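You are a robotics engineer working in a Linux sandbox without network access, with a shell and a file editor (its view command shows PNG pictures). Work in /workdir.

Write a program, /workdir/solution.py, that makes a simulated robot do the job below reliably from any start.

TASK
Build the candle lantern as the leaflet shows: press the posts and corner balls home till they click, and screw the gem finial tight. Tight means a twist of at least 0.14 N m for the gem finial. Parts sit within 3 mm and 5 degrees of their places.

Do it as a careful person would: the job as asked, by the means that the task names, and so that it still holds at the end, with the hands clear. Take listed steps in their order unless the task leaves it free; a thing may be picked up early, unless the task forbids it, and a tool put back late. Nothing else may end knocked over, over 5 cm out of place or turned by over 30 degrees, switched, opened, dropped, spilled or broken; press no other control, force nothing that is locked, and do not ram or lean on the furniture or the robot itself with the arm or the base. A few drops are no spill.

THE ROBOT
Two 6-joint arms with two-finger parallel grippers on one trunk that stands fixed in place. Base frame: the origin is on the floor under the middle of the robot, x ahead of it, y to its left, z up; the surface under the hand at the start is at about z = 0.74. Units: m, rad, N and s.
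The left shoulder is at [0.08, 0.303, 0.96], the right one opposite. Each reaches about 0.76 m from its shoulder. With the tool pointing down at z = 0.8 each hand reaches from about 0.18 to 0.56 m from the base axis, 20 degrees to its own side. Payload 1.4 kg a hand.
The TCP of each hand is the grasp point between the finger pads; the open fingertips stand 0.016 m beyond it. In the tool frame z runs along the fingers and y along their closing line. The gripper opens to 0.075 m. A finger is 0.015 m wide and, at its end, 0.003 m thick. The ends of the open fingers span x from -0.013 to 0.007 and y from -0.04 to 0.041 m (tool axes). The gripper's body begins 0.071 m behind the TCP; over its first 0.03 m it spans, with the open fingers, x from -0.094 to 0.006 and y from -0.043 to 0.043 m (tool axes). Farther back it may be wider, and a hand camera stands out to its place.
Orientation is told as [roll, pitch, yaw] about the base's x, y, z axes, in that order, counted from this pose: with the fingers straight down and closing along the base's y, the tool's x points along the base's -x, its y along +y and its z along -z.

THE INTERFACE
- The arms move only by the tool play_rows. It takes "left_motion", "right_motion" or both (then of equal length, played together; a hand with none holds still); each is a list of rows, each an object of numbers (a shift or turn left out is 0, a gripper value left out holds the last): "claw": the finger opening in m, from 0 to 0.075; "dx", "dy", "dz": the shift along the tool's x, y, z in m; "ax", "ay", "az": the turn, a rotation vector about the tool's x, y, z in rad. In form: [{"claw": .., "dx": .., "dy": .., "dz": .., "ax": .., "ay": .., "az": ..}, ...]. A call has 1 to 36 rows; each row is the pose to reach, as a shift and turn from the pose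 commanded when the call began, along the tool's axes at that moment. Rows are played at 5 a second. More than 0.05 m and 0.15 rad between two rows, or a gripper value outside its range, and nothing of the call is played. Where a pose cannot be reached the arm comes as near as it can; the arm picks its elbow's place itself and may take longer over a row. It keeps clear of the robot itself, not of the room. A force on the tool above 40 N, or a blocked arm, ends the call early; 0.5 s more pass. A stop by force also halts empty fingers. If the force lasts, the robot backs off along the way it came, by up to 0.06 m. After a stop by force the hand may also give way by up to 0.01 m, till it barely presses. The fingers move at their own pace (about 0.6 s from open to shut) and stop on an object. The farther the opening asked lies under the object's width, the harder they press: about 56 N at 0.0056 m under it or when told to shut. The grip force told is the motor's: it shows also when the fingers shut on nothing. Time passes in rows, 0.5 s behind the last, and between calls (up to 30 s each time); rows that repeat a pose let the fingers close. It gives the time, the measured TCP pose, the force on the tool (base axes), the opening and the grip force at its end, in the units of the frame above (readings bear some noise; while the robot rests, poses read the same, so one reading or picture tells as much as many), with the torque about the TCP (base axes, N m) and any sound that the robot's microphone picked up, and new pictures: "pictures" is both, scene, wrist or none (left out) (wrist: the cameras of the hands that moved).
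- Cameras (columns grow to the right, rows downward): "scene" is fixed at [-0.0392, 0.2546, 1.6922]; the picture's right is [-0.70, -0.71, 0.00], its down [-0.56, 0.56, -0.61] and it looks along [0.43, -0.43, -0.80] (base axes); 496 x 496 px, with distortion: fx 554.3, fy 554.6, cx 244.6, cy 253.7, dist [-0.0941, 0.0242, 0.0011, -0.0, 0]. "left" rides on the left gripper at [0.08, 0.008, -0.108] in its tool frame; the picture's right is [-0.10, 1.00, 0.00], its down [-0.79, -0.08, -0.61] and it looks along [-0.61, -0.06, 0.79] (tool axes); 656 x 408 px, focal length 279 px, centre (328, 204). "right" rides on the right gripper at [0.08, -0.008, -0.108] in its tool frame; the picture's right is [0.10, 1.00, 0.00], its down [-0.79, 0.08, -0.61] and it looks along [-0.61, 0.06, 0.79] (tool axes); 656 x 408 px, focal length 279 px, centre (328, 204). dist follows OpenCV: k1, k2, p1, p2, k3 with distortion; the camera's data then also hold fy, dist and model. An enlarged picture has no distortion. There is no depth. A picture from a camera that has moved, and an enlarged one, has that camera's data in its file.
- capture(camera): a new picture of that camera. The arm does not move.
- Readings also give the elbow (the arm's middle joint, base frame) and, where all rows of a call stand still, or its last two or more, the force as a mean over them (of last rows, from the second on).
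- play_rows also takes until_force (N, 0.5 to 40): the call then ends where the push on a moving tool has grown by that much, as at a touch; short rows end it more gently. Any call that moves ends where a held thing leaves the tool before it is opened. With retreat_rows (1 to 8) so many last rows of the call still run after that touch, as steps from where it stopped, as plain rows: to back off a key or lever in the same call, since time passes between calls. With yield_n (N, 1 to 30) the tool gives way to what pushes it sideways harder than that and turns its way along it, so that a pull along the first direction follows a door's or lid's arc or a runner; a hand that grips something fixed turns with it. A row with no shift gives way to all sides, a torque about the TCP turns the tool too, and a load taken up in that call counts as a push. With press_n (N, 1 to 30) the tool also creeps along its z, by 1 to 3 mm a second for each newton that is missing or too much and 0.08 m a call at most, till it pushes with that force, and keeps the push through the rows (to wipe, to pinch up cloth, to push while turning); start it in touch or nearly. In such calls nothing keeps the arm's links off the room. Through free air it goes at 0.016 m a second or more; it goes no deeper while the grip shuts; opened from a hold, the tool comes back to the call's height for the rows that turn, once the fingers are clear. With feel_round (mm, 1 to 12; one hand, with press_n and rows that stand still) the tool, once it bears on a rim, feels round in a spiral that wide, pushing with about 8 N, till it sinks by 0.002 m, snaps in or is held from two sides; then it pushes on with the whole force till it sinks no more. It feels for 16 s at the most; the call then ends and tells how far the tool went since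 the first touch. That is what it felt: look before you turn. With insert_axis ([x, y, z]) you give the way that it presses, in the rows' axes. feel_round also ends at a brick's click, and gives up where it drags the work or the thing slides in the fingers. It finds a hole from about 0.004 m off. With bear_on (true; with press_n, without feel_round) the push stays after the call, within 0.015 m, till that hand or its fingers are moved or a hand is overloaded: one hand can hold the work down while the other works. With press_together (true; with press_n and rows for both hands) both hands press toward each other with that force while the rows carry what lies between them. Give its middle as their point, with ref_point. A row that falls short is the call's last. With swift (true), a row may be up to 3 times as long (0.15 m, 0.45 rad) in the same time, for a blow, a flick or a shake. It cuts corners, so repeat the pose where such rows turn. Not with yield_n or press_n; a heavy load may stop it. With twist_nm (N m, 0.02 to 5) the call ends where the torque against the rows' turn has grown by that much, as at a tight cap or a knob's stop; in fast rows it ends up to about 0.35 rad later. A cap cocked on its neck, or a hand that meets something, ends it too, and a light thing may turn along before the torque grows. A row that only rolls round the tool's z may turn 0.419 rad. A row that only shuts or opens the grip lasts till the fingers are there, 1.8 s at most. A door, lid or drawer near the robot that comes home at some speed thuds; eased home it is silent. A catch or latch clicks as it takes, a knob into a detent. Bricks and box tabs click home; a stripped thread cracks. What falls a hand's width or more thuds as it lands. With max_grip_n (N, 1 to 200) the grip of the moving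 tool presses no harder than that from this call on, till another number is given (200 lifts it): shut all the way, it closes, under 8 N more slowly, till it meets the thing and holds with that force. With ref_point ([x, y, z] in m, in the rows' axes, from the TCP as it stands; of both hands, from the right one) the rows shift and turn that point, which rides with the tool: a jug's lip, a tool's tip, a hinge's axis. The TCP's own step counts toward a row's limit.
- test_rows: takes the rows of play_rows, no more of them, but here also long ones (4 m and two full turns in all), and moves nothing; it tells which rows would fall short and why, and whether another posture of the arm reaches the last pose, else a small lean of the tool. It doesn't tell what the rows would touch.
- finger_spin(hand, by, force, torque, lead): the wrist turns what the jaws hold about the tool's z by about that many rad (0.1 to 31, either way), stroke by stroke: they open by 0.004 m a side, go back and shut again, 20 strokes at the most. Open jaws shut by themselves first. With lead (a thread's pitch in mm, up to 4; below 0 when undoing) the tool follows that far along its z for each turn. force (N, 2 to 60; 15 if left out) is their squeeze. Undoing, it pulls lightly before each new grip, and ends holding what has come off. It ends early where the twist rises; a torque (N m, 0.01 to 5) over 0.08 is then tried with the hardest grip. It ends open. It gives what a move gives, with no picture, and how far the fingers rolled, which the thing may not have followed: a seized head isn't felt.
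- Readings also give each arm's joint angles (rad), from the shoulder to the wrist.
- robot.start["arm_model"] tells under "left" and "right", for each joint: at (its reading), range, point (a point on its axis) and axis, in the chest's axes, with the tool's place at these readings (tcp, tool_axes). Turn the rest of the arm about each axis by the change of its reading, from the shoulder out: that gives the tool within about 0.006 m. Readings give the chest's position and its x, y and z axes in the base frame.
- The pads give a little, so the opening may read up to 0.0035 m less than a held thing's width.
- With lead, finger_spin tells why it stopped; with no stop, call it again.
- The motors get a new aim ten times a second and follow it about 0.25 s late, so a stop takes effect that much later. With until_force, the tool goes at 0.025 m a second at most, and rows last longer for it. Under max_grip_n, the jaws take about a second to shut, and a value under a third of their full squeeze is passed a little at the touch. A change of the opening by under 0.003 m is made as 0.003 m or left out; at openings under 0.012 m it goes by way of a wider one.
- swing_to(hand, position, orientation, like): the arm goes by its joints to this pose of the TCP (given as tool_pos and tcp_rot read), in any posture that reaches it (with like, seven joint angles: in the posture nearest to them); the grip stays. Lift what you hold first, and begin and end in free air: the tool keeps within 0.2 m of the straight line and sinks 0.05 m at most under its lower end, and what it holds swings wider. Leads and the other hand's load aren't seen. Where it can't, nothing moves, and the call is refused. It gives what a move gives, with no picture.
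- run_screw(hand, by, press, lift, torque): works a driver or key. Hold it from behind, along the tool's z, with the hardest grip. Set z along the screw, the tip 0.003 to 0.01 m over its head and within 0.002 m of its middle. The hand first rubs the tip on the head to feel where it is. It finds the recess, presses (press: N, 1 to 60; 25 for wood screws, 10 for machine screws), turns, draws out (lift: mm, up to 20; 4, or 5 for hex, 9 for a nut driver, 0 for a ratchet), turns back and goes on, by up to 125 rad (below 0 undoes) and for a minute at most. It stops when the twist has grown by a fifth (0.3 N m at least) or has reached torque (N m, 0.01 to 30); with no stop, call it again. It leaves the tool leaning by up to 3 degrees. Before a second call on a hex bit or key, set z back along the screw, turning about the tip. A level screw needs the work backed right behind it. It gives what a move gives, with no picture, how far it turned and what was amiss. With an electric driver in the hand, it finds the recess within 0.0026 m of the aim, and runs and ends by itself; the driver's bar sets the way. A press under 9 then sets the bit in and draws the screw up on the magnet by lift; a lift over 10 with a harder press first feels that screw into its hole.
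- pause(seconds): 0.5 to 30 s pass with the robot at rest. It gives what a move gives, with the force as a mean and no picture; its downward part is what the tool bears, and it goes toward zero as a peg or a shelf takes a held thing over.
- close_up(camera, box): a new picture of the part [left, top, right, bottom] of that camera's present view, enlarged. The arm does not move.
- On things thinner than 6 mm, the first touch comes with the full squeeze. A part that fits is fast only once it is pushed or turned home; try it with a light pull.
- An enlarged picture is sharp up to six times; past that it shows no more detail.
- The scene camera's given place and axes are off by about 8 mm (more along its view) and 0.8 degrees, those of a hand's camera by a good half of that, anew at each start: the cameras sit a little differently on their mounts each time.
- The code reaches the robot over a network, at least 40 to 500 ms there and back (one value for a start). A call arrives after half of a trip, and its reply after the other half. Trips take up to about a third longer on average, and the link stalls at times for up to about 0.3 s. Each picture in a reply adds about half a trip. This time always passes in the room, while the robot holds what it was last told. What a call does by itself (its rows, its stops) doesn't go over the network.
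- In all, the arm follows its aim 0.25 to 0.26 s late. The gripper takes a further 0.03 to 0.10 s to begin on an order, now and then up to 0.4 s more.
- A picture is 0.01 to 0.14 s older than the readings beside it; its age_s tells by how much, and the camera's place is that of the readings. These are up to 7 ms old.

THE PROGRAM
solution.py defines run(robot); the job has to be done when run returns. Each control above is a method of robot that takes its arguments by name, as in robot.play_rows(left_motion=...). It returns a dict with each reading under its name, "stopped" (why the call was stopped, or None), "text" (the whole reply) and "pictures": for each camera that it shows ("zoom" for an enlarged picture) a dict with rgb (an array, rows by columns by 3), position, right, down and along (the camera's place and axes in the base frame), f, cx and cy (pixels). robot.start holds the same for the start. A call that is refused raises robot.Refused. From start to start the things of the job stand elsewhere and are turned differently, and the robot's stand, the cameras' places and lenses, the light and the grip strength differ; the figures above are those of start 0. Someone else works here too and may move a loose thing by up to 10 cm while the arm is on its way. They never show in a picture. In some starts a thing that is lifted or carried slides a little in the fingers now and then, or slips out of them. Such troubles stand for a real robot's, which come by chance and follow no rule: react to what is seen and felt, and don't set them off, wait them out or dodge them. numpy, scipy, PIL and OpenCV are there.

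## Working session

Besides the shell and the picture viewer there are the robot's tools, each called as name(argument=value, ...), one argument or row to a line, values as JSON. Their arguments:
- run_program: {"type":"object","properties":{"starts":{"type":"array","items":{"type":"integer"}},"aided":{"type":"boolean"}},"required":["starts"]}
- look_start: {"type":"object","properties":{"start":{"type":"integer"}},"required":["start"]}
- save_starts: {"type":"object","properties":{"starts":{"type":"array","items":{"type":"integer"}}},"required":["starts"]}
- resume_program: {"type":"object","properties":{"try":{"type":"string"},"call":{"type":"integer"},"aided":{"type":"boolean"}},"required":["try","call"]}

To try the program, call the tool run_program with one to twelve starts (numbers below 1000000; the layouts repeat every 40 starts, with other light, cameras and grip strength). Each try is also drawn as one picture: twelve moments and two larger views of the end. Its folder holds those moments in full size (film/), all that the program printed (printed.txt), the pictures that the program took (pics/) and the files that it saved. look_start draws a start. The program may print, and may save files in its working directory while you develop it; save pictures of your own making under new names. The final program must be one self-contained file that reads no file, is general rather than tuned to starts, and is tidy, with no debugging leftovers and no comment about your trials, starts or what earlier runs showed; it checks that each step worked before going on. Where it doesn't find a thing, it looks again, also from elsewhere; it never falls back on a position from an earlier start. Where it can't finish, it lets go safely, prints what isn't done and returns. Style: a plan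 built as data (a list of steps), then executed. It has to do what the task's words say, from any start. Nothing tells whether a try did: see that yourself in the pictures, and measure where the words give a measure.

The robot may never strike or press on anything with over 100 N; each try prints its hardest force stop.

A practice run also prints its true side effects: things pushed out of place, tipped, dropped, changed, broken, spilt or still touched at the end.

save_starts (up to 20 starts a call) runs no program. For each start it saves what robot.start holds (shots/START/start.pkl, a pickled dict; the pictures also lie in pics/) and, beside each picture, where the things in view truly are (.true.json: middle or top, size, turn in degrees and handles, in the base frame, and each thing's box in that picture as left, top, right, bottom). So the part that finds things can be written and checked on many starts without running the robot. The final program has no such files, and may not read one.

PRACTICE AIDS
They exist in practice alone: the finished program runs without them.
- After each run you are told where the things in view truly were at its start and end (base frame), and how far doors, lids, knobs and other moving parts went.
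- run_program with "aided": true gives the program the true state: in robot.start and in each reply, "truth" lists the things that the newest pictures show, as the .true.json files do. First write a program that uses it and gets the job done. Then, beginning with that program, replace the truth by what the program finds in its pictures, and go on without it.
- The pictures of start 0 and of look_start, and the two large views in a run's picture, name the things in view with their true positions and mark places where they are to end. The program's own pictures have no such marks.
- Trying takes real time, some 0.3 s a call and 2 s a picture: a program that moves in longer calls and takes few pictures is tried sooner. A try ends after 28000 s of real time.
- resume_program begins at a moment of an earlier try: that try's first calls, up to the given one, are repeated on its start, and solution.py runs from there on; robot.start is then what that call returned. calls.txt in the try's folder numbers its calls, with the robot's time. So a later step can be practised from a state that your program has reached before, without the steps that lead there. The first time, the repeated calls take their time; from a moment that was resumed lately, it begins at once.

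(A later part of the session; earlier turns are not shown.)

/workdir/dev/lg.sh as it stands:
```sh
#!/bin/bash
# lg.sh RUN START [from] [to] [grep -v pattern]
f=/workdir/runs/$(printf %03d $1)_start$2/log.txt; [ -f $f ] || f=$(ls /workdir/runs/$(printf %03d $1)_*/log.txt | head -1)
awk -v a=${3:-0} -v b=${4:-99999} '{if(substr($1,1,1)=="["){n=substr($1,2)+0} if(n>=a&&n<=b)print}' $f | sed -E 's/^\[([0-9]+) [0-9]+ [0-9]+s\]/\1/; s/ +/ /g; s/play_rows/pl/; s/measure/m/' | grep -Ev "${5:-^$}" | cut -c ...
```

```bash
cd /workdir && W=150 dev/lg.sh 29 18 20 150 | head -150
```

```text
20 pl r 11 [ 35.67 -293.89 -31.37 -2.1 -10.46 50.2 ] F[ 2. -3. 2.] T[ 0.01 -0.01 -0.07] w14.5 
21 pl l 12 [ 167.97 -281.07 17.69 3.3 -5.71 7.95] F[2. 1. 0.] T[-0.06 0.07 -0.1 ] w13.7 
23 examine plinth sup 0.11 seen 0.99 col 0.67 [0.68 0.06 0.74] tilt 6/0
23 examine rack sup 0.57 seen 0.62 col 0.86 [0.44 0.19 0.8 ] tilt 2/0
23 examine tray sup 0.15 seen 0.33 col 0.62 [0.48 0.18 0.75] tilt 0/0
24 examine frame sup 0.25 seen 0.71 col 0.43 [0.6 0.23 0.75] tilt 14/0
25 examine frame sup 0.22 seen 0.49 col 0.47 [0.53 0.04 0.76] tilt 9/0
26 examine roof sup 0.17 seen 0.40 col 0.97 [0.53 0.22 0.77] tilt 4/0
27 examine roof sup 0.17 seen 0.65 col 0.80 [0.52 0.27 0.77] tilt 1/0
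28 examine roof sup 0.18 seen 0.56 col 1.00 [0.61 0.24 0.77] tilt 4/0
29 examine candle sup 0.37 seen 0.74 col 0.96 [ 0.55 -0.01 0.76] tilt 92/90
30 examine candle sup 0.34 seen 0.96 col 0.60 [0.3 0.65 0.77] tilt 89/90
31 examine candle sup 0.32 seen 0.78 col 1.00 [ 0.53 -0. 0.76] tilt 92/90
32 examine ball 1 sup 0.29 seen 0.69 col 1.00 [0.57 0.27 0.76] tilt 4/0
33 examine ball 1 sup 0.18 seen 0.95 col 1.00 [0.48 0.02 0.76] tilt 6/0
34 examine ball 1 sup 0.14 seen 0.26 col 1.00 [0.54 0.24 0.75] tilt 0/0
35 examine ball 1 sup 0.22 seen 0.52 col 1.00 [0.34 0.29 0.75] tilt 0/0
35 FRONT 266.89571550675925 172.00000000000003
37 pl l 12 [-121.81 303.46 -14.99 -3.15 7.41 -8.15] F[-1. -3. -3.] T[0.04 0.05 0.07] w13.7 
38 pl r 12 [120.5 306.47 6.34 -4.22 -3.9 -42.43] F[-3. -0. -1.] T[0.01 0.06 0.03] w14.5 
39 m r rack None sup 0.57 seen 0.28 surp -1 moved [ 0. 0. 0. 0. 0. -0.] z1.0
40 examine plinth sup 0.66 seen 0.93 col 0.97 [ 0.5 -0.05 0.73] tilt 4/0
40 examine tray sup 0.56 seen 0.72 col 0.67 [ 0.46 -0.33 0.76] tilt 0/0
41 examine frame sup 0.91 seen 0.87 col 1.00 [ 0.5 -0.23 0.76] tilt 0/0
42 examine roof sup 0.77 seen 0.86 col 1.00 [ 0.54 -0.41 0.77] tilt 0/0
43 examine cup sup 0.94 seen 0.61 col 1.00 [ 0.38 -0.21 0.76] tilt 0/0
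44 examine candle sup 0.87 seen 0.60 col 0.83 [ 0.36 -0.33 0.78] tilt 1/0
45 examine finial sup 0.69 seen 0.60 col 1.00 [ 0.35 -0.43 0.76] tilt 0/0
46 examine ball 1 sup 0.87 seen 0.94 col 1.00 [ 0.52 -0.34 0.76] tilt 6/0
47 examine ball 2 sup 0.87 seen 0.95 col 1.00 [ 0.46 -0.41 0.76] tilt 10/0
47 FRONT 266.89571550675925 172.00000000000003
49 pl r 8 [ 97.03 -167.78 9.2 0.68 14. -8.89] F[-3. 0. -2.] T[ 0.05 -0.1 0.01] w14.5 
50 m r plinth True sup 0.66 seen 0.81 surp 2 moved [ 5.8 -5.7 0.9 -0.1 -0.2 -0.1] z1.0
50 m r rack None sup 0.57 seen 0.27 surp -1 moved [ 0. -0. 0. -0. 0. 0.] z1.0
50 m r tray True sup 0.73 seen 0.44 surp 9 moved [-4.2 -1.3 0.8 0.1 -0.2 -0.1] z1.0
51 examine ball 3 sup 0.80 seen 0.94 col 1.00 [ 0.34 -0.27 0.75] tilt 0/0
52 examine ball 4 sup 0.79 seen 0.95 col 0.93 [ 0.29 -0.21 0.75] tilt 11/0
52 FRONT 246.89571550675925 192.00000000000006
54 pl r 10 [ 56. -136.7 -22.45 -3.44 -5.33 53.34] F[-0. 2. -2.] T[-0.04 0.01 0.02] w14.5 
55 pl l 14 [ 93.18 -227.4 20.7 3.14 -2.01 83.7 ] F[-1. -0. -1.] T[0. 0.01 0.04] w13.7 
56 m l plinth True sup 0.65 seen 0.43 surp 2 moved [-11.9 -12.7 -0.1 0. -0.2 -3.3] z1.0
56 m l rack True sup 0.54 seen 0.68 surp 2 moved [-0.6 1.3 1.3 0.1 0.2 -0.1] z1.0
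56 m l tray True sup 0.69 seen 0.44 surp 3 moved [-2.2 1.2 1.9 -0.2 -0.2 -0.3] z1.0
56 FRONT 246.89571550675925 198.46085665988204
58 pl l 14 [212.06 120.07 -35.81 -2.93 2.29 -80.7 ] F[-3. -4. -3.] T[ 0.03 -0.03 -0.03] w13.7 
59 pl r 7 [-102.07 107.8 20.37 -2.04 -7.99 -29.37] F[-4. 2. -2.] T[-0.02 0.06 -0.02] w14.5 
60 m r plinth None sup 0.00 seen 0.00 surp -1 moved [ 0. -0. 0. -0. -0. 0.] z1.0
60 m r rack None sup 0.00 seen 0.00 surp -1 moved [ 0. 0. 0. 0. -0. 0.] z1.0
60 m r tray True sup 0.68 seen 0.55 surp 20 moved [17.7 1.8 12.8 0. -1.5 0.1] z1.0
60 FRONT 246.89571550675925 199.55770982615306
62 pl r 6 [132.45 -34.28 -39.12 0.88 7.01 28.92] F[ 1. -2. 1.] T[-0.02 -0.05 -0.01] w14.5 
63 pl l 12 [ 80.08 -317.59 26.41 2.23 -6.62 27.82] F[ 1. -1. 3.] T[0.01 0.03 0.02] w13.7 
64 m l plinth True sup 0.70 seen 0.48 surp 2 moved [ 0.1 -1.7 -1.9 -0. 0.1 -0.2] z1.0
64 m l rack True sup 0.65 seen 0.57 surp 0 moved [-0.1 0.1 0. -0. 0.1 0. ] z1.0
64 m l tray None sup 0.00 seen 0.00 surp -1 moved [-0. -0. 0. 0. -0. -0.] z1.0
64 FRONT 246.89571550675925 200.31211051029672
64 WORK PLACE [-0.17 -0.03 -0.42] cost 23.6, staying 125.0
65 pl l 12 [ 74.11 321.8 -34.43 -2.11 6.9 -27.38] F[ 1. 1. -0.] T[0.06 0.02 0.04] w13.7 
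66 FETCH plinth right cost 1.7 tilt 0 [ 1.93 -0.52 37. ] slant 0
67 pl r 30 [ 216.27 518.3 189.17 1.16 2.29 -195.78] F[-7. -5. 1.] T[-0.05 0.03 -0.04] w74.5 
68 m r plinth True sup 0.69 seen 0.72 surp 8 moved [ 1. 4.9 -7.3 -0.2 0.5 0.2] z1.6
69 m r right True sup 0.77 seen 0.90 surp 0 moved [ 0. -0. 0. 0. -0. 0.] z2.5
70 pl r 4 [ -1.56 -10.53 24.09 -0.35 0.24 -0.98] F[-9. -5. 1.] T[-0.01 0.08 -0.04] w74.5 
71 pl r 1 [ 0.8 1.14 0.05 -0.07 0.11 0.13] F[0. 0. 1.] T[-0.02 0.02 -0.04] w74.5 
72 pl r 1 [ 0.87 1.19 -0.09 -0.46 0. 0.13] F[-10. -6. 1.] T[ 0.03 -0.01 0.01] w74.5 
73 m r plinth True sup 0.70 seen 0.70 surp 1 moved [-0.6 -0.4 -1.1 0. 0.1 -0.1] z1.5
74 m r right True sup 0.80 seen 0.90 surp 0 moved [ 0. -0. 0. 0. -0. 0.] z2.5
75 pl r 3 [ 1.26 0.95 21.42 0.36 -0. 0.2 ] F[-3. -3. 1.] T[-0.04 0.04 0.02] w74.5 
76 pl r 1 [-0.26 1.82 1.73 -0.03 -0.21 0.03] F[9. 7. 1.] T[-0.07 0.15 0.01] w74.5 
77 pl r 1 [-0.05 1.8 -0.02 -0.42 -0.26 0.03] F[-11. -8. 1.] T[ 0.07 -0.06 -0.05] w74.5 
78 pl r 2 [0. 0. 0. 0. 0. 0.] F[-0. 0. -0.] T[-0.15 0.08 -0.05] w63.0 
79 pl r 6 [ -0.71 0.27 -35.71 0.03 -0.1 -0.12] F[-0. 0. -4.] T[-0.01 -0.09 -0.02] w63.0 
80 m r plinth True sup 0.65 seen 0.65 surp 2 moved [ 1.6 -1.3 -0. -0.3 -0.2 -0.3] z1.4
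81 m r plinth True sup 0.65 seen 0.65 surp 0 moved [ 0. -0. 0.1 0. 0. -0. ] z1.4
81 PLACE costs [0.23]
83 pl r 7 [-115.85 123.81 7.37 1.2 0.56 23.83] F[ 2. 3. -3.] T[-0.02 0.03 0.01] w63.0 
84 m r plinth True sup 0.69 seen 0.65 surp 0 moved [-0. -0. 0. 0. 0.1 0. ] z1.4
84 ALIGN [ 1.58 3.74 20.49 0.64 -0.03 -0.27] doubt 4.31
85 pl r 4 [ 1.96 2.98 15.03 -0.39 0.52 -0.31] F[-0. 0. -2.] T[ 0.01 0.03 -0.01] w63.0 
86 m r plinth True sup 0.69 seen 0.65 surp 0 moved [ 0. -0. -0. -0. 0. 0.] z1.4
86 ALIGN [ 1.16 1.97 9.86 0.67 -0.72 -0.03] doubt 4.37
87 pl r 4 [ 0.69 1.41 18.76 -1.02 0.21 0.03] F[-2. -1. 1.] T[ 0.19 -0.17 0.01] w63.0 
88 pl r 13 [ 0.1 0.8 -7.69 0.01 -0.04 -0.08] F[-2. -1. -0.] T[ 0.01 -0.04 -0.04] w63.0 
88 DOWN [ 0.33 -0.97 7.63 -0.06 -0.15 -0.04]
89 m r plinth True sup 0.69 seen 0.65 surp 0 moved [-0. 0.1 0. 0.1 0. 0. ] z1.4
90 pl r 3 [ -0.35 -0.52 -13.36 0. 0.15 0.08] F[-0. 0. -2.] T[-0.04 0.03 0.03] w63.0 
91 m r plinth True sup 0.69 seen 0.65 surp 0 moved [-0. 0. 0. -0. 0. 0.] z1.4
91 ALIGN [-2.26 -2.4 6.41 -0.54 0.55 0.04] doubt 4.36
92 pl r 4 [-1.08 -3.07 0.51 0.82 -0.32 0.18] F[ 0. 1. -1.] T[-0.05 0.08 0. ] w63.0 
93 pl r 3 [-1.39 2.08 5.1 -0.77 0.2 0.14] F[ 0. -0. -0.] T[-0.02 0.04 -0.01] w63.0 
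94 m r plinth True sup 0.69 seen 0.65 surp 0 moved [ 0. -0. -0. -0. -0. 0.] z1.4
94 ALIGN [ 0.27 1.96 6.67 -0.02 -0. -0.29] doubt 4.36
95 pl r 4 [ 0.97 0.93 16.18 0.01 -0.09 -0.27] F[1. 2. 4.] T[ 0.3 -0.3 0.05] w63.0 
96 pl r 13 [-0.52 0.1 -7.81 -0.11 0.13 0.33] F[-1. -2. -1.] T[ 0.02 -0.14 0.02] w63.0 
96 DOWN [ 0.5 -0.61 7.64 -0.41 -0.21 -0.46]
97 m r plinth True sup 0.69 seen 0.65 surp 1 moved [-0.1 0.2 0. 0.4 0.2 0. ] z1.4
98 pl r 3 [ 0.31 0.2 -13.26 0.08 0.36 -0.32] F[ 2. 3. -4.] T[ 0. -0.06 -0.03] w63.0 
98 LOOKOUTS 741 [7.56 8.56 9.01 9.98]
99 test_rows left hand would fall short: row 6 (row 6: the arm would meet the other arm; short by 0.044 m and 0.175 rad; no clear posture reaches the 
100 test_rows left hand would fall short: row 5 (row 5: the arm would meet the other arm; short by 0.017 m and 0.07 rad; no clear posture reaches the 
102 pl l 28 [ 280.04 -618.48 63. 53.49 -43.87 164.68] F[-7. 4. -2.] T[-0.03 0.07 0.01] w13.7 
103 m r plinth True sup 0.69 seen 0.65 surp 0 moved [ 0. 0. 0. 0. -0. -0.] z1.4
103 ALIGN [-1.62 -0.03 6.76 -0.05 0.23 0.09] doubt 4.36
104 pl r 4 [-0.64 -1.78 0.76 0.34 0.02 0.06] F[ 1. 1. -2.] T[-0.02 0.05 -0.02] w63.0 
105 pl r 3 [-0.09 -0.33 4.22 -0.44 0.18 0.12] F[ 1. -0. -2.] T[-0.05 0.07 0. ] w63.0 
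106 m r plinth True sup 0.69 seen 0.65 surp 0 moved [ 0. -0. 0. -0. -0. 0.] z1.4
106 ALIGN [ 0.36 2.03 6.26 -0.16 0.22 -0.05] doubt 4.36
107 pl r 4 [ 1.05 1. 15.48 0.21 -0.1 -0. ] F[0. 4. 5.] T[ 0.38 -0.44 0.04] w63.0 
108 pl r 13 [-0.21 -2.06 -7.47 0.08 0.42 0.24] F[ 0. 0. -1.] T[ 0.1 -0.07 0.05] w63.0 
108 DOWN [ 2.1 1.4 7.41 -0.34 -0.37 -0.25]
109 m r plinth True sup 0.68 seen 0.64 surp 1 moved [-0.1 0.2 0. 0.5 0.2 0. ] z1.4
110 pl r 3 [ 0.27 2.34 -13.61 -0.14 0.12 -0.23] F[-3. -3. -2.] T[ 0.08 0.01 -0.05] w63.0 
111 m r plinth True sup 0.69 seen 0.64 surp 0 moved [ 0. 0. 0. 0. -0. 0.] z1.4
111 ALIGN [-2.19 -0.71 5.66 -0.41 0.32 -0.08] doubt 4.36
112 pl r 4 [-0.28 -2.67 -0.35 0.53 -0.32 -0.03] F[-1. -0. -1.] T[-0.04 0.01 -0.02] w63.0 
113 pl r 3 [-0.22 -0.41 6.11 -0.53 0.36 0.01] F[-5. -4. -1.] T[-0.02 -0.06 -0.05] w63.0 
114 m r plinth True sup 0.69 seen 0.64 surp 0 moved [ 0. -0. 0. -0. -0. 0.] z1.4
114 ALIGN [ 1.29 2.34 5.47 0.23 -0.06 -0.12] doubt 4.37
115 pl r 3 [-0.08 2.61 15.37 -0.41 0.19 -0.12] F[-1. -0. 4.] T[ 0.24 -0.18 0.12] w63.0 
116 pl r 13 [-0.57 -1.71 -7.64 0.14 -0.02 0.12] F[-1. -1. -0.] T[ 0.03 -0.01 0.03] w63.0 
116 DOWN [ 1.53 1.98 7.87 -0.19 -0.09 -0.13]
117 m r plinth True sup 0.69 seen 0.64 surp 0 moved [-0. 0.1 -0. 0.2 0.1 -0. ] z1.4
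118 pl r 3 [ 0.98 2.62 -13.38 -0.14 0.2 -0.13] F[ 0. -1. -4.] T[0.06 0.01 0. ] w63.0 
119 m r plinth True sup 0.68 seen 0.64 surp 0 moved [0. 0. 0. 0. 0. 0.] z1.4
119 ALIGN [-1.34 0.61 4.81 -0.69 0.63 -0.09] doubt 4.35
120 pl r 5 [ 0.82 -0.64 -0.65 1. -0.31 -0.04] F[-1. -1. -2.] T[-0.04 0.02 0.01] w63.0 
121 pl r 3 [-0.17 -0.5 5.9 -0.7 0.19 0.05] F[-1. -1. -1.] T[ 0. 0.02 -0.01] w63.0 
122 m r plinth True sup 0.69 seen 0.64 surp 0 moved [ 0. -0. 0. -0.1 -0. 0. ] z1.4
122 ALIGN [ 1.4 1.67 6.23 -0.18 0.05 0.03] doubt 4.36
123 pl r 4 [-0.18 1.17 15.88 0.29 -0.22 0.09] F[0. 3. 4.] T[ 0.36 -0.35 0.12] w63.0 
124 pl r 13 [-0.36 -3.58 -7.16 0.52 0.03 0.01] F[ 0. 1. -1.] T[-0.01 -0.02 0.04] w63.0 
124 DOWN [ 2.56 2.1 6.89 0.3 -0.74 -0.01]
125 m r plinth True sup 0.69 seen 0.64 surp 0 moved [-0.1 0.1 -0. 0.3 0.1 -0. ] z1.4
126 pl r 3 [ 0.94 2.63 -14.03 -0.51 0.25 -0.02] F[-0. 1. -3.] T[-0.03 0.01 -0.06] w63.0 
127 m r plinth True sup 0.69 seen 0.64 surp 0 moved [-0. 0. 0. 0. 0. 0.] z1.4
127 ALIGN [-3.05 -0.56 5.83 -0.26 0.26 0.05] doubt 4.37
128 pl r 4 [ 0.41 -2.8 0.06 0.36 -0.17 0.02] F[ 0. 0. -2.] T[ 0. 0.04 -0.01] w63.0 
129 pl r 3 [ 2.46 1.01 5.29 -0.95 0.16 0.15] F[ 2. 1. -2.] T[-0.06 0. 0.03] w63.0 
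130 m r plinth True sup 0.68 seen 0.64 surp 0 moved [ 0. -0. 0. -0. -0. 0.] z1.4
130 ALIGN [ 0.94 0.53 5.53 -0.19 0.17 -0.14] doubt 4.37
131 pl r 3 [-0.52 0.86 15.27 0.17 -0.05 -0.03] F[-1. 1. 3.] T[ 0.27 -0.19 0.1 ] w63.0 
132 pl r 13 [ 0.41 -1.24 -7.95 -0.16 -0.03 0.14] F[-2. 0. -0.] T[ 0.06 -0.06 0.01] w63.0 
132 DOWN [ 3.11 -0.94 7.84 -0.08 0.04 -0.14]
133 m r plinth True sup 0.69 seen 0.64 surp 0 moved [-0. 0. -0. 0.1 0. -0. ] z1.4
134 pl r 3 [ -1.68 2.54 -13.08 0.17 0.1 -0.14] F[-0. 0. -3.] T[ 0. -0.04 0.01] w63.0 
135 m r plinth True sup 0.69 seen 0.64 surp 0 moved [ 0. -0. 0. -0. -0. 0.] z1.4
135 ALIGN [-0.56 -4.24 5.41 -0.64 0.64 -0.11] doubt 4.36
136 pl r 5 [-4.05 -2.39 -0.42 0.93 -0.32 -0.05] F[-1. -2. -1.] T[-0.01 0.01 0.02] w63.0 
137 pl r 3 [-0.28 -0.63 6.09 -0.93 0.36 -0.13] F[ 1. 0. -1.] T[-0.01 0.05 -0.03] w63.0 
138 m r plinth True sup 0.69 seen 0.64 surp 0 moved [ 0. -0. -0. -0. -0. 0.] z1.4
```

```bash
cd /workdir && W=170 dev/lg.sh 29 11 0 80 'examine (ball|roof|candle|frame|finial|cup|tray)|FRONT' | head -90
```

```text
1 pl r 2 [0. 0. 0. 0. 0. 0.] F[-0. -0. 0.] T[-0.02 -0.01 0.01] w13.9 
2 m r right True sup 0.80 seen 1.00 surp 9 moved [ 9.4 -2.3 -5. -0. 0.1 -0.5] z2.6
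3 pl l 2 [0. 0. 0. 0. 0. 0.] F[ 0. -1. 0.] T[-0.03 -0.02 0.03] w13.5 
4 m l left True sup 0.82 seen 1.00 surp 2 moved [-0.6 -3.6 1. -0.1 -0.1 -0.5] z2.6
4 CHECKPOINT plinth within reach
6 pl r 10 [ 115.22 -170. -47.51 1.95 -1.74 51.97] F[-0. 1. 0.] T[-0.02 0.01 -0.01] w13.9 
7 pl l 23 [ 11.12 -388.34 -26.02 -29.75 3.3 149.04] F[-1. 3. -1.] T[-0.04 0.04 0.03] w13.5 
9 examine plinth sup 0.72 seen 0.85 col 0.97 [ 0.47 -0.21 0.74] tilt 1/0
9 examine rack sup 0.73 seen 0.46 col 1.00 [0.43 0.05 0.81] tilt 0/0
21 test_rows right hand would fall short: row 5 (row 5: the arm would meet the other arm; short by 0.068 m and 0.087 rad; no clear posture reaches the last pose from here
23 pl l 29 [ 158.86 -218.74 65.6 22.02 9.46 -191.6 ] F[ 3. -0. 1.] T[ 0.02 0.03 -0.07] w13.5 
24 m l plinth None sup 0.00 seen 0.00 surp -1 moved [-0. 0. 0. 0. 0. -0.] z1.0
24 m l rack None sup 0.59 seen 0.20 surp -1 moved [-0. 0. 0. 0. 0. -0.] z1.0
27 pl l 12 [-124.61 307.01 -13.63 1.05 7.4 -11.49] F[-2. -3. -3.] T[ 0.06 -0.07 0.04] w13.5 
28 pl r 9 [ 39.08 222.63 24.89 -4.76 -5.82 -51.2 ] F[ 1. -1. 2.] T[ 0.02 0.01 -0.02] w13.9 
29 m r plinth True sup 0.66 seen 0.88 surp 5 moved [-31.5 3.9 -8.3 2. 3.5 1.3] z1.0
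29 m r rack None sup 0.63 seen 0.30 surp -1 moved [ 0. 0. 0. -0. -0. 0.] z1.0
29 m r tray None sup 0.00 seen 0.00 surp -1 moved [ 0. -0. 0. -0. 0. -0.] z1.0
37 pl r 5 [109.41 -34.59 -8.3 -2.74 15.18 -1.77] F[3. 0. 1.] T[ 0. 0. -0.06] w13.9 
38 m r plinth True sup 0.66 seen 0.75 surp 2 moved [ 3.5 -1. 2.7 0.2 -0.4 -0.3] z1.0
38 m r rack True sup 0.54 seen 0.48 surp 3 moved [ 0.3 -0.3 1.7 0.3 0.1 -0.1] z1.0
38 m r tray None sup 0.00 seen 0.00 surp -1 moved [-0. -0. 0. 0. -0. 0.] z1.0
39 WORK PLACE [-0.08 -0.01 0. ] cost 20.7, staying 81.9
40 FETCH plinth right cost 0.5 tilt 0 [-0. -2. 37.] slant 0
41 pl r 14 [-217.75 169.08 141.43 4.16 -3.36 -85.87] F[-3. -1. 1.] T[-0.02 0.04 0.01] w74.6 
42 m r plinth True sup 0.72 seen 0.71 surp 2 moved [ 1.3 -0.9 -3.5 -0.1 0.3 0.2] z1.8
43 m r right True sup 0.80 seen 0.91 surp 1 moved [-0.1 0.2 -0.3 0.1 0. 0. ] z2.6
44 pl r 3 [ 0.3 -6.28 17.89 -0.05 -0.13 -0.83] F[-2. -0. 0.] T[-0.01 0.02 0.01] w74.6 
45 m r plinth True sup 0.73 seen 0.72 surp 4 moved [ 0.5 -1.7 -0.2 -0. -0. -0.2] z1.7
46 m r right True sup 0.77 seen 0.91 surp 0 moved [-0. 0. -0. 0. -0. -0.] z2.6
47 pl r 3 [ 2.14 -1.21 22.83 0.08 0.38 0.37] F[-2. -0. 0.] T[0. 0.07 0.01] w74.6 
48 pl r 1 [ 0.06 2.44 0.11 -0.1 0.26 0.34] F[7. 2. 0.] T[ 0.03 0.12 -0.04] w74.6 
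49 pl r 1 [ 0.06 2.48 0.06 -0.46 0.27 -0.02] F[-5. -2. 1.] T[ 0.05 -0.05 0.05] w74.6 
50 pl r 1 [-0.02 -1.08 -0.04 0.17 -0.01 -0.09] F[-4. -1. 2.] T[ 0.05 -0.08 0.04] w74.6 
51 pl r 2 [0. 0. 0. 0. 0. 0.] F[ 5. 2. -1.] T[0. 0.24 0.02] w63.4 
52 pl r 6 [ -1.43 0.51 -35.64 0.31 0.06 -0.11] F[-4. -1. -4.] T[-0.01 -0.03 -0.02] w63.4 
53 m r plinth True sup 0.69 seen 0.65 surp 2 moved [0. 1.9 0.7 0.3 0.1 0.1] z1.6
54 m r plinth True sup 0.70 seen 0.65 surp 0 moved [-0. 0. -0. -0. 0. 0.] z1.6
54 PLACE costs [0.21]
56 pl r 5 [11.51 78.26 2.28 1.28 -0.08 -0.21] F[-3. -0. 1.] T[ 0.04 0.04 -0.02] w0.0 {'stopped': 'stopped in row 5 (right hand): the held thing left the tool; the command
56 TEXT stopped in row 5 (right hand): the held thing left the tool; the commanded pose is now the md one
56 TROUBLE plinth within reach : the right arm did not arrive (stopped in row 5 (right hand): the held thing left the tool; the commanded pose is now the md one)
56 TROUBLE plinth within reach : the plinth is not where it should be
58 pl r 13 [ -13.7 88.35 -162.77 5.43 -7.31 75.46] F[2. 1. 0.] T[0.04 0.02 0.05] w0.0 
59 m r rack True sup 0.61 seen 0.58 surp 1 moved [ 0.6 -0.2 2. 0.2 -0.2 -0.1] z1.0
59 m r tray None sup 0.00 seen 0.00 surp -1 moved [ 0. -0. -0. -0. 0. -0.] z1.0
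60 examine plinth sup 0.66 seen 0.84 col 0.90 [ 0.39 -0.23 0.75] tilt 0/0
60 WORK PLACE [0. 0. 0.] cost 13.7, staying 13.7
60 CHECKPOINT cup in the ring
61 FETCH cup right cost 1.3 tilt 0 [-1. -1.73 25. ] slant 0
62 pl r 9 [ 12.11 -173.59 169.32 -4.62 7.34 -48.54] F[-0. 1. 0.] T[-0.04 0.07 -0.04] w65.0 
63 m r cup True sup 0.85 seen 0.82 surp 13 moved [ 1.1 4.1 5.5 -0. -0.1 -1.2] z4.0
64 m r right True sup 0.78 seen 0.95 surp 0 moved [-0. -0. 0. 0. -0. -0.] z2.6
65 pl r 2 [-0.59 2.33 12.05 -0.23 0.11 0.96] F[-5. 0. 2.] T[-0.06 -0.01 0.03] w65.0 
66 pl r 1 [-1.38 0.79 0.03 -0.16 0.03 0.58] F[-0. 0. -1.] T[-0.04 -0.05 0.06] w65.0 
67 pl r 1 [-0.75 -1.38 -0.01 -0.01 0.07 -0.21] F[-3. -1. -1.] T[-0.05 -0.03 0.05] w65.0 
68 m r cup True sup 0.83 seen 0.89 surp 8 moved [ 0.6 1.6 1. -0. -0. 1.6] z3.8
69 m r right True sup 0.79 seen 0.95 surp 0 moved [-0. -0. -0. 0. -0. -0.] z2.6
70 pl r 3 [-2.18 -1.62 18.97 0.18 0.06 -1.8 ] F[-0. 1. 1.] T[ 0.03 0.03 -0.04] w65.0 
71 pl r 1 [ 0.59 1.01 2.18 -0.46 0.18 -0.13] F[-3. -1. -1.] T[-0.01 -0.03 -0.05] w65.0 
72 pl r 1 [-0.88 -1.8 -0.03 0.57 -0.11 0.16] F[-2. -1. 2.] T[ 0.03 0. -0.03] w65.0 
73 pl r 2 [0. 0. 0. 0. 0. 0.] F[-2. -0. 0.] T[ 0.01 -0.03 -0.04] w50.8 
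74 pl r 6 [ -1.05 0.7 -35.26 -0.02 -0.01 -0. ] F[ 0. -1. -3.] T[ 0.06 -0.08 0.06] w9.2 {'stopped': 'stopped in row 6 (right hand): the held thing left the tool; the comma
74 TEXT stopped in row 6 (right hand): the held thing left the tool; the commanded pose is now the md one
74 TROUBLE cup in the ring : the cup is not where it should be
76 pl r 8 [ 71.06 -9.37 -172.87 1.66 -3.89 43.24] F[-3. 2. -3.] T[-0.03 -0.05 0.07] w0.0 
77 m r plinth True sup 0.65 seen 0.89 surp 1 moved [ 1.9 -0.4 0.2 -0. -0.1 -0.1] z1.0
77 m r rack True sup 0.57 seen 0.56 surp 0 moved [ 0.2 -0.3 0.1 0. 0. -0. ] z1.0
77 m r tray None sup 0.00 seen 0.00 surp -1 moved [-0. -0. 0. 0. 0. 0.] z1.0
79 FETCH cup right cost 1.4 tilt 0 [-2. 0. 25.] slant 0
80 pl r 7 [-31.1 57.26 169.64 0.4 3.14 17.83] F[-2. 0. 1.] T[0.04 0.02 0.01] w64.7 
```

View /workdir/runs/029_start11/film.png

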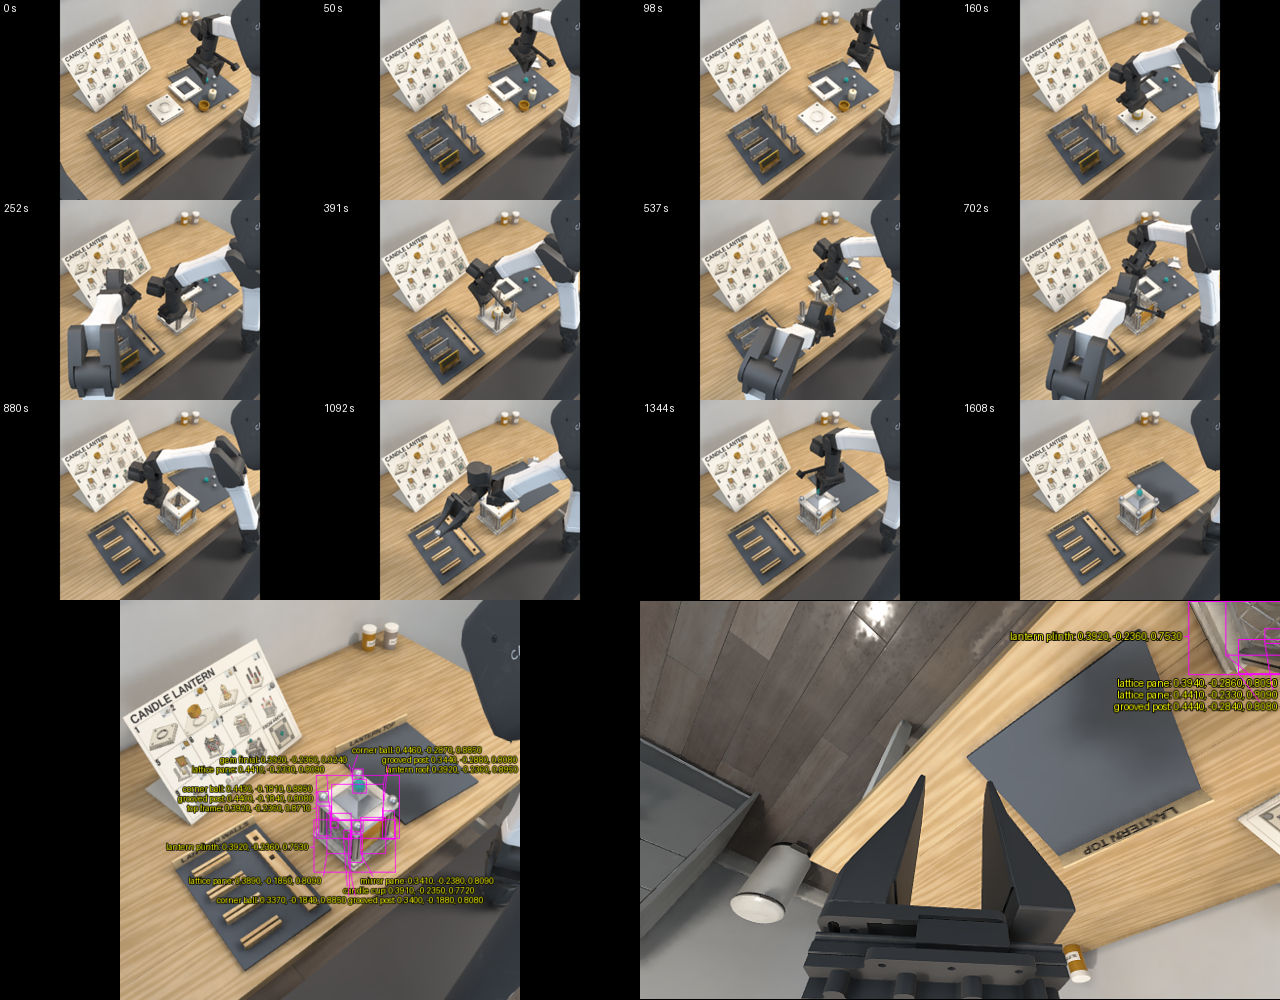

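```bash
cd /workdir && grep -n CHECKPOINT runs/029_start17/log.txt | cut -c1-80 | sed -n 7,14p
```

```text
319:[260 400 65s] CHECKPOINT near right post
371:[302 460 72s] CHECKPOINT mirror pane at the back
473:[394 565 96s] CHECKPOINT left lattice pane
579:[490 683 118s] CHECKPOINT right lattice pane
684:[585 797 140s] CHECKPOINT front lattice pane
851:[737 969 172s] CHECKPOINT top frame
908:[787 1040 185s] CHECKPOINT far left ball
965:[833 1123 195s] CHECKPOINT far right ball
```

View /workdir/runs/029_start17/film.png

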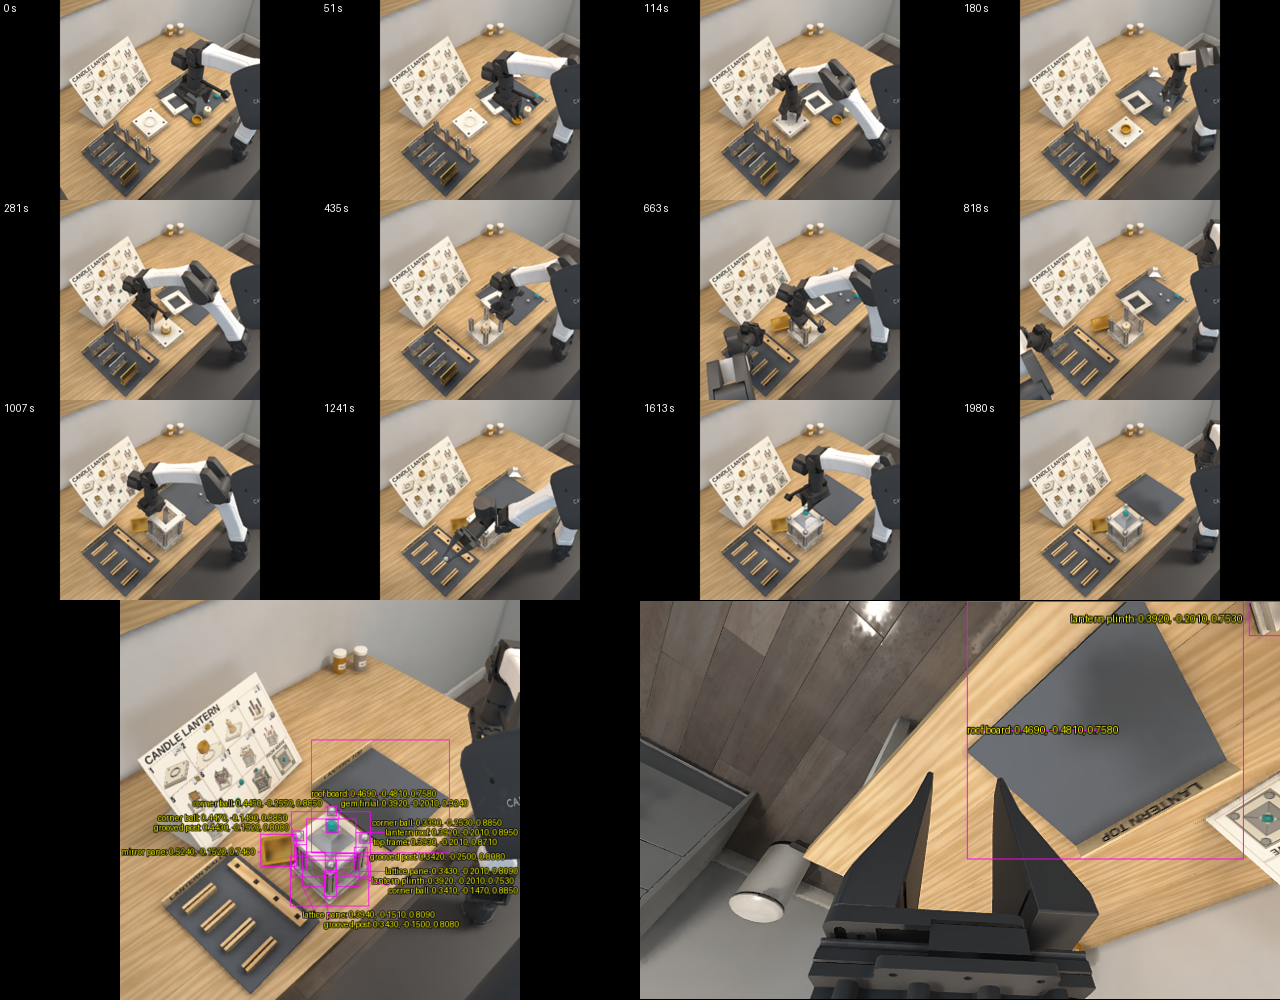

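```bash
cd /workdir && W=140 dev/lg.sh 29 17 330 396 'test_rows| (left|right) True' ; ls runs/029_start17 | grep -E '^0(3[6-9][0-9])' | tr '\n' ' '; cat dev/ov.py
```

```text
330 m r mirror True sup 0.73 seen 0.57 surp 2 moved [ 0.3 0.1 -0.2 0.1 -0.1 -0.3] z1.8
331 m r plinth True sup 0.87 seen 0.37 surp 1 moved [-0.3 -0.4 -0.5 0. 0. -0. ] z2.6
332 m r post 1 True sup 0.81 seen 0.29 surp 1 moved [ 0. 0. 0.3 0. -0. 0.1] z4.3
333 m r post 2 True sup 0.78 seen 0.68 surp 0 moved [-0. -0.1 0.1 -0. -0. -0. ] z4.3
334 m l plinth True sup 0.86 seen 0.18 surp 1 moved [ 0. 0.2 -0.2 -0. -0. -0. ] z3.0
335 m l post 1 True sup 0.84 seen 0.66 surp 0 moved [-0. -0.1 0. -0. -0. -0. ] z3.7
336 m l post 2 True sup 0.83 seen 0.64 surp 0 moved [-0. 0. 0.1 0. -0. 0. ] z3.9
337 m l mirror True sup 0.67 seen 0.81 surp 1 moved [ 0.2 -0.2 -0.1 -0.1 0.1 0.1] z2.9
337 ALIGN [ 0.74 -0.35 6.82 -0.26 -0.27 -0.03] doubt 0.36
338 pl r 4 [ 4.24 1.12 15.86 -0.18 -0.22 0.1 ] F[1. 1. 1.] T[-0.02 -0.01 -0.03] w2.2 
338 DOWN [ 0.06 0.34 90.44 0.28 -0.08 -0.06]
339 m r mirror True sup 0.75 seen 0.51 surp 0 moved [-0. 0.3 -0. 0.2 0. -0.1] z1.8
340 m r plinth True sup 0.87 seen 0.39 surp 0 moved [-0. 0.1 -0.4 0. 0. 0. ] z2.5
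341 m r post 1 True sup 0.81 seen 0.23 surp 0 moved [ 0. -0. -0.1 0. 0. 0. ] z4.0
342 m r post 2 True sup 0.79 seen 0.72 surp 3 moved [ 0.1 -0.5 0.3 -0.1 -0. -0. ] z3.9
343 m l plinth True sup 0.86 seen 0.18 surp 0 moved [ 0.1 0.1 -0.1 -0. -0. -0. ] z3.0
344 m l post 1 True sup 0.84 seen 0.65 surp 0 moved [-0. -0. 0. -0. -0. -0.] z3.7
345 m l post 2 True sup 0.83 seen 0.59 surp 0 moved [ 0. 0. 0. 0. -0. 0.] z3.9
346 m l mirror True sup 0.65 seen 0.75 surp 1 moved [ 0.2 -0.5 0.1 -0.2 0. 0.1] z2.9
347 pl r 5 [ 4.68 1.1 22.51 0.04 -0.07 -0.07] F[-0. -1. 1.] T[-0.05 0.04 -0.02] w2.2 
348 pl r 5 [ 1.46 0.36 7.32 -0. -0. -0.01] F[-4. -0. 0.] T[-0.04 0.06 0.01] w2.2 
349 pl r 13 [ -4.21 -0.26 -20.77 -0.19 -0.16 -0.06] F[-0. 0. 1.] T[-0.01 -0.05 0.01] w2.2 
349 DOWN [-2.09 -0.7 92.29 0.35 0.62 -0. ]
350 m r mirror True sup 0.72 seen 0.53 surp 0 moved [ 0. 0.4 0. 0.3 0. -0.1] z1.8
351 m r plinth True sup 0.87 seen 0.38 surp 1 moved [-1.2 -0.1 -0.6 -0. 0.2 0. ] z2.6
352 m r post 1 True sup 0.83 seen 0.31 surp 0 moved [ 0. -0.1 0.2 0. -0. 0. ] z4.1
353 m r post 2 True sup 0.78 seen 0.71 surp 1 moved [ 0. -0.3 0.3 -0.1 -0. -0. ] z3.9
354 m l plinth True sup 0.85 seen 0.18 surp 0 moved [ 0. -0. 0. -0. -0. -0.] z3.0
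355 m l post 1 True sup 0.84 seen 0.65 surp 0 moved [-0. 0. 0. -0. -0. -0.] z3.7
356 m l post 2 True sup 0.83 seen 0.58 surp 0 moved [-0. -0. 0.1 0. -0. -0. ] z3.9
357 m l mirror True sup 0.63 seen 0.75 surp 0 moved [ 0.2 -0.4 -0.2 -0.2 -0.1 0. ] z2.9
358 pl r 5 [ 2.38 0.62 11.4 -0. 0.26 0.05] F[ 2. -0. 1.] T[-0.02 -0.04 -0.02] w2.2 
359 pl r 13 [ -2.95 -0.09 -22.29 -1.02 -0.65 0.18] F[-1. 0. -0.] T[-0.01 -0.04 -0.03] w2.2 
359 DOWN [-17.85 -5.88 103.67 0.23 4.8 -0.17]
360 m r mirror True sup 0.75 seen 0.55 surp 1 moved [-0.1 0.5 0. 0.3 0.1 -0.1] z1.8
361 m r plinth True sup 0.88 seen 0.38 surp 1 moved [ 1. 0.1 -0.4 0. -0.1 -0. ] z2.7
362 m r post 1 True sup 0.82 seen 0.78 surp 0 moved [ 0. -0. 0.1 0. -0. -0.1] z4.2
363 m r post 2 True sup 0.73 seen 0.80 surp 1 moved [-0.1 0.3 -0.1 0. 0. -0. ] z4.1
364 m l plinth True sup 0.84 seen 0.18 surp 0 moved [ 0. 0. -0. 0. -0. -0.] z3.0
365 m l post 1 True sup 0.85 seen 0.67 surp 0 moved [-0. 0. 0.1 -0. -0. -0. ] z3.7
366 m l post 2 True sup 0.85 seen 0.44 surp 0 moved [ 0. 0.1 -0. 0. -0. 0. ] z3.9
367 m l mirror True sup 0.63 seen 0.81 surp 1 moved [ 0. -0.4 -0.1 -0.2 0.1 0.2] z2.8
368 pl r 6 [ 0.45 -1.22 10.69 1.3 0.62 -0.12] F[-2. -0. -0.] T[ 0.02 -0.01 -0.01] w2.2 
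369 pl r 13 [ 2.36 11.44 -23.7 -5.21 0. 1.09] F[-2. 0. -0.] T[-0.03 0. -0.02] w2.2 
369 DOWN [-18.79 -6.11 104.13 0.22 5.04 -0.04]
370 m r mirror True sup 0.77 seen 0.55 surp 0 moved [-0. 0.4 0. 0.2 0. -0.1] z1.8
371 m r plinth True sup 0.87 seen 0.39 surp 0 moved [ 0. -0. -0.2 0. 0. 0. ] z2.7
372 m r post 1 True sup 0.82 seen 0.78 surp 0 moved [ 0. -0. 0.1 0. -0. -0. ] z4.2
373 m r post 2 True sup 0.75 seen 0.80 surp 2 moved [ 0. 0.3 -0.1 0. 0. 0. ] z4.1
374 m l plinth True sup 0.85 seen 0.18 surp 0 moved [ 0. 0. -0.1 -0. -0. -0. ] z3.0
375 m l post 1 True sup 0.85 seen 0.67 surp 0 moved [-0. -0. 0. -0. -0. -0.] z3.7
376 m l post 2 True sup 0.84 seen 0.44 surp 0 moved [-0. 0. 0. 0. -0. 0.] z3.9
377 m l mirror True sup 0.62 seen 0.82 surp 1 moved [ 0. -0.2 -0.1 -0.2 0.1 0.2] z2.8
378 pl r 6 [ -2.6 -13.45 22.51 5.29 0.05 -1.07] F[2. 0. 2.] T[0. 0.09 0. ] w2.2 
379 pl r 6 [ 4.52 1.11 21.82 0.01 0.01 -0.02] F[2. 0. 1.] T[0. 0.09 0.03] w2.2 
380 pl r 13 [ -1.28 6.77 -23.31 -2.92 0.02 0.88] F[-2. -1. -1.] T[ 0. -0.05 -0.03] w2.2 
380 DOWN [-20.77 -7.27 100.03 -0.28 5.1 -0.47]
381 m r mirror True sup 0.77 seen 0.54 surp 0 moved [ 0. 0.2 -0. 0.1 -0. -0.1] z1.8
382 m r plinth True sup 0.87 seen 0.43 surp 1 moved [ 0.2 -0.3 -0.5 -0. 0. -0. ] z2.6
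383 m r post 1 True sup 0.83 seen 0.73 surp 0 moved [-0. 0. -0. 0. 0. 0.] z4.2
384 m r post 2 True sup 0.75 seen 0.72 surp 1 moved [ 0. 0.2 -0.1 0. 0. 0. ] z4.1
385 m l plinth True sup 0.85 seen 0.18 surp 0 moved [-0. -0.1 0. -0. -0. -0. ] z3.0
386 m l post 1 True sup 0.85 seen 0.67 surp 0 moved [-0. 0.1 0.1 -0. -0. 0. ] z3.7
387 m l post 2 True sup 0.85 seen 0.41 surp 0 moved [-0. 0. 0. 0. -0. -0.] z3.9
388 m l mirror True sup 0.64 seen 0.82 surp 0 moved [ 0.1 -0.3 -0. -0.2 -0. 0.1] z2.8
388 IN [-20.31 -7.94 100.57 -0.36 4.85 -0.42]
389 pl r 2 [0. 0. 0. 0. 0. 0.] F[1. 0. 1.] T[ 0. 0.03 -0.01] w10.1 
390 pl r 7 [ -5.99 4.48 -74.97 -1.96 0.5 0.49] F[-2. -0. -2.] T[ 0.02 -0.1 0.01] w10.1 
391 m r plinth True sup 0.84 seen 0.37 surp 1 moved [-0.6 -0.3 -0.7 0. 0.1 -0. ] z3.0
392 m r mirror True sup 0.48 seen 0.43 surp 3 moved [ 1.4 -0.4 0.3 1. -0.2 1.3] z2.7
393 m l plinth True sup 0.84 seen 0.13 surp 0 moved [-0.1 0.3 -0. -0. -0. -0. ] z3.0
394 m l mirror False sup 0.29 seen 0.41 surp -1 moved [-0. 0. -0. 0. 0. -0.] z2.8
394 SEATED [True, False] [ 1.36 -0.31 0.16 1. -0.14 1.28]
394 CHECKPOINT left lattice pane
395 pl l 27 [ 431.15 379.29 -470.46 -50.19 20.03 -98.36] F[-3. -6. -4.] T[ 0.04 -0.01 0.08] w13.9 
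396 FETCH pane 1 right cost 1.4 tilt 12 [-17.2 0. 81.45] slant 0
import sys,glob,cv2,numpy as np
# ov.py RUN cols scale prefixes...
run=glob.glob('/workdir/runs/%03d_*%s'%(int(sys.argv[1].split(':')[0]),'start'+sys.argv[1].split(':')[1] if ':' in sys.argv[1] else ''))[0];cols=int(sys.argv[2]);z=float(sys.argv[3]);ims=[]
for a in sys.argv[4:]:
    n,_,name=a.partition('_')
    fs=sorted(glob.glob(f'{run}/o/{int(n):04d}_{name}*.jpg')) if n.isdigit() else sorted(glob.glob(f'{run}/{a}'))
    ims+=[cv2.resize(cv2.imread(f),None,fx=z,fy=z,interpolation=cv2.INTER_AREA) for f in fs]
h=max(i.shape[0] for i in ims);w=max(i.shape[1] for i in ims);ims=[cv2.copyMakeBorder(i,0,h-i.shape[0],0,w-i.shape[1],0) for i in ims]
while len(ims)%cols:ims.append(ims[0]*0)
cv2.imwrite('/workdir/tmp/a.png',np.vstack([np.hstack(ims[i:i+cols]) for i in range(0,len(ims),cols)]))
```

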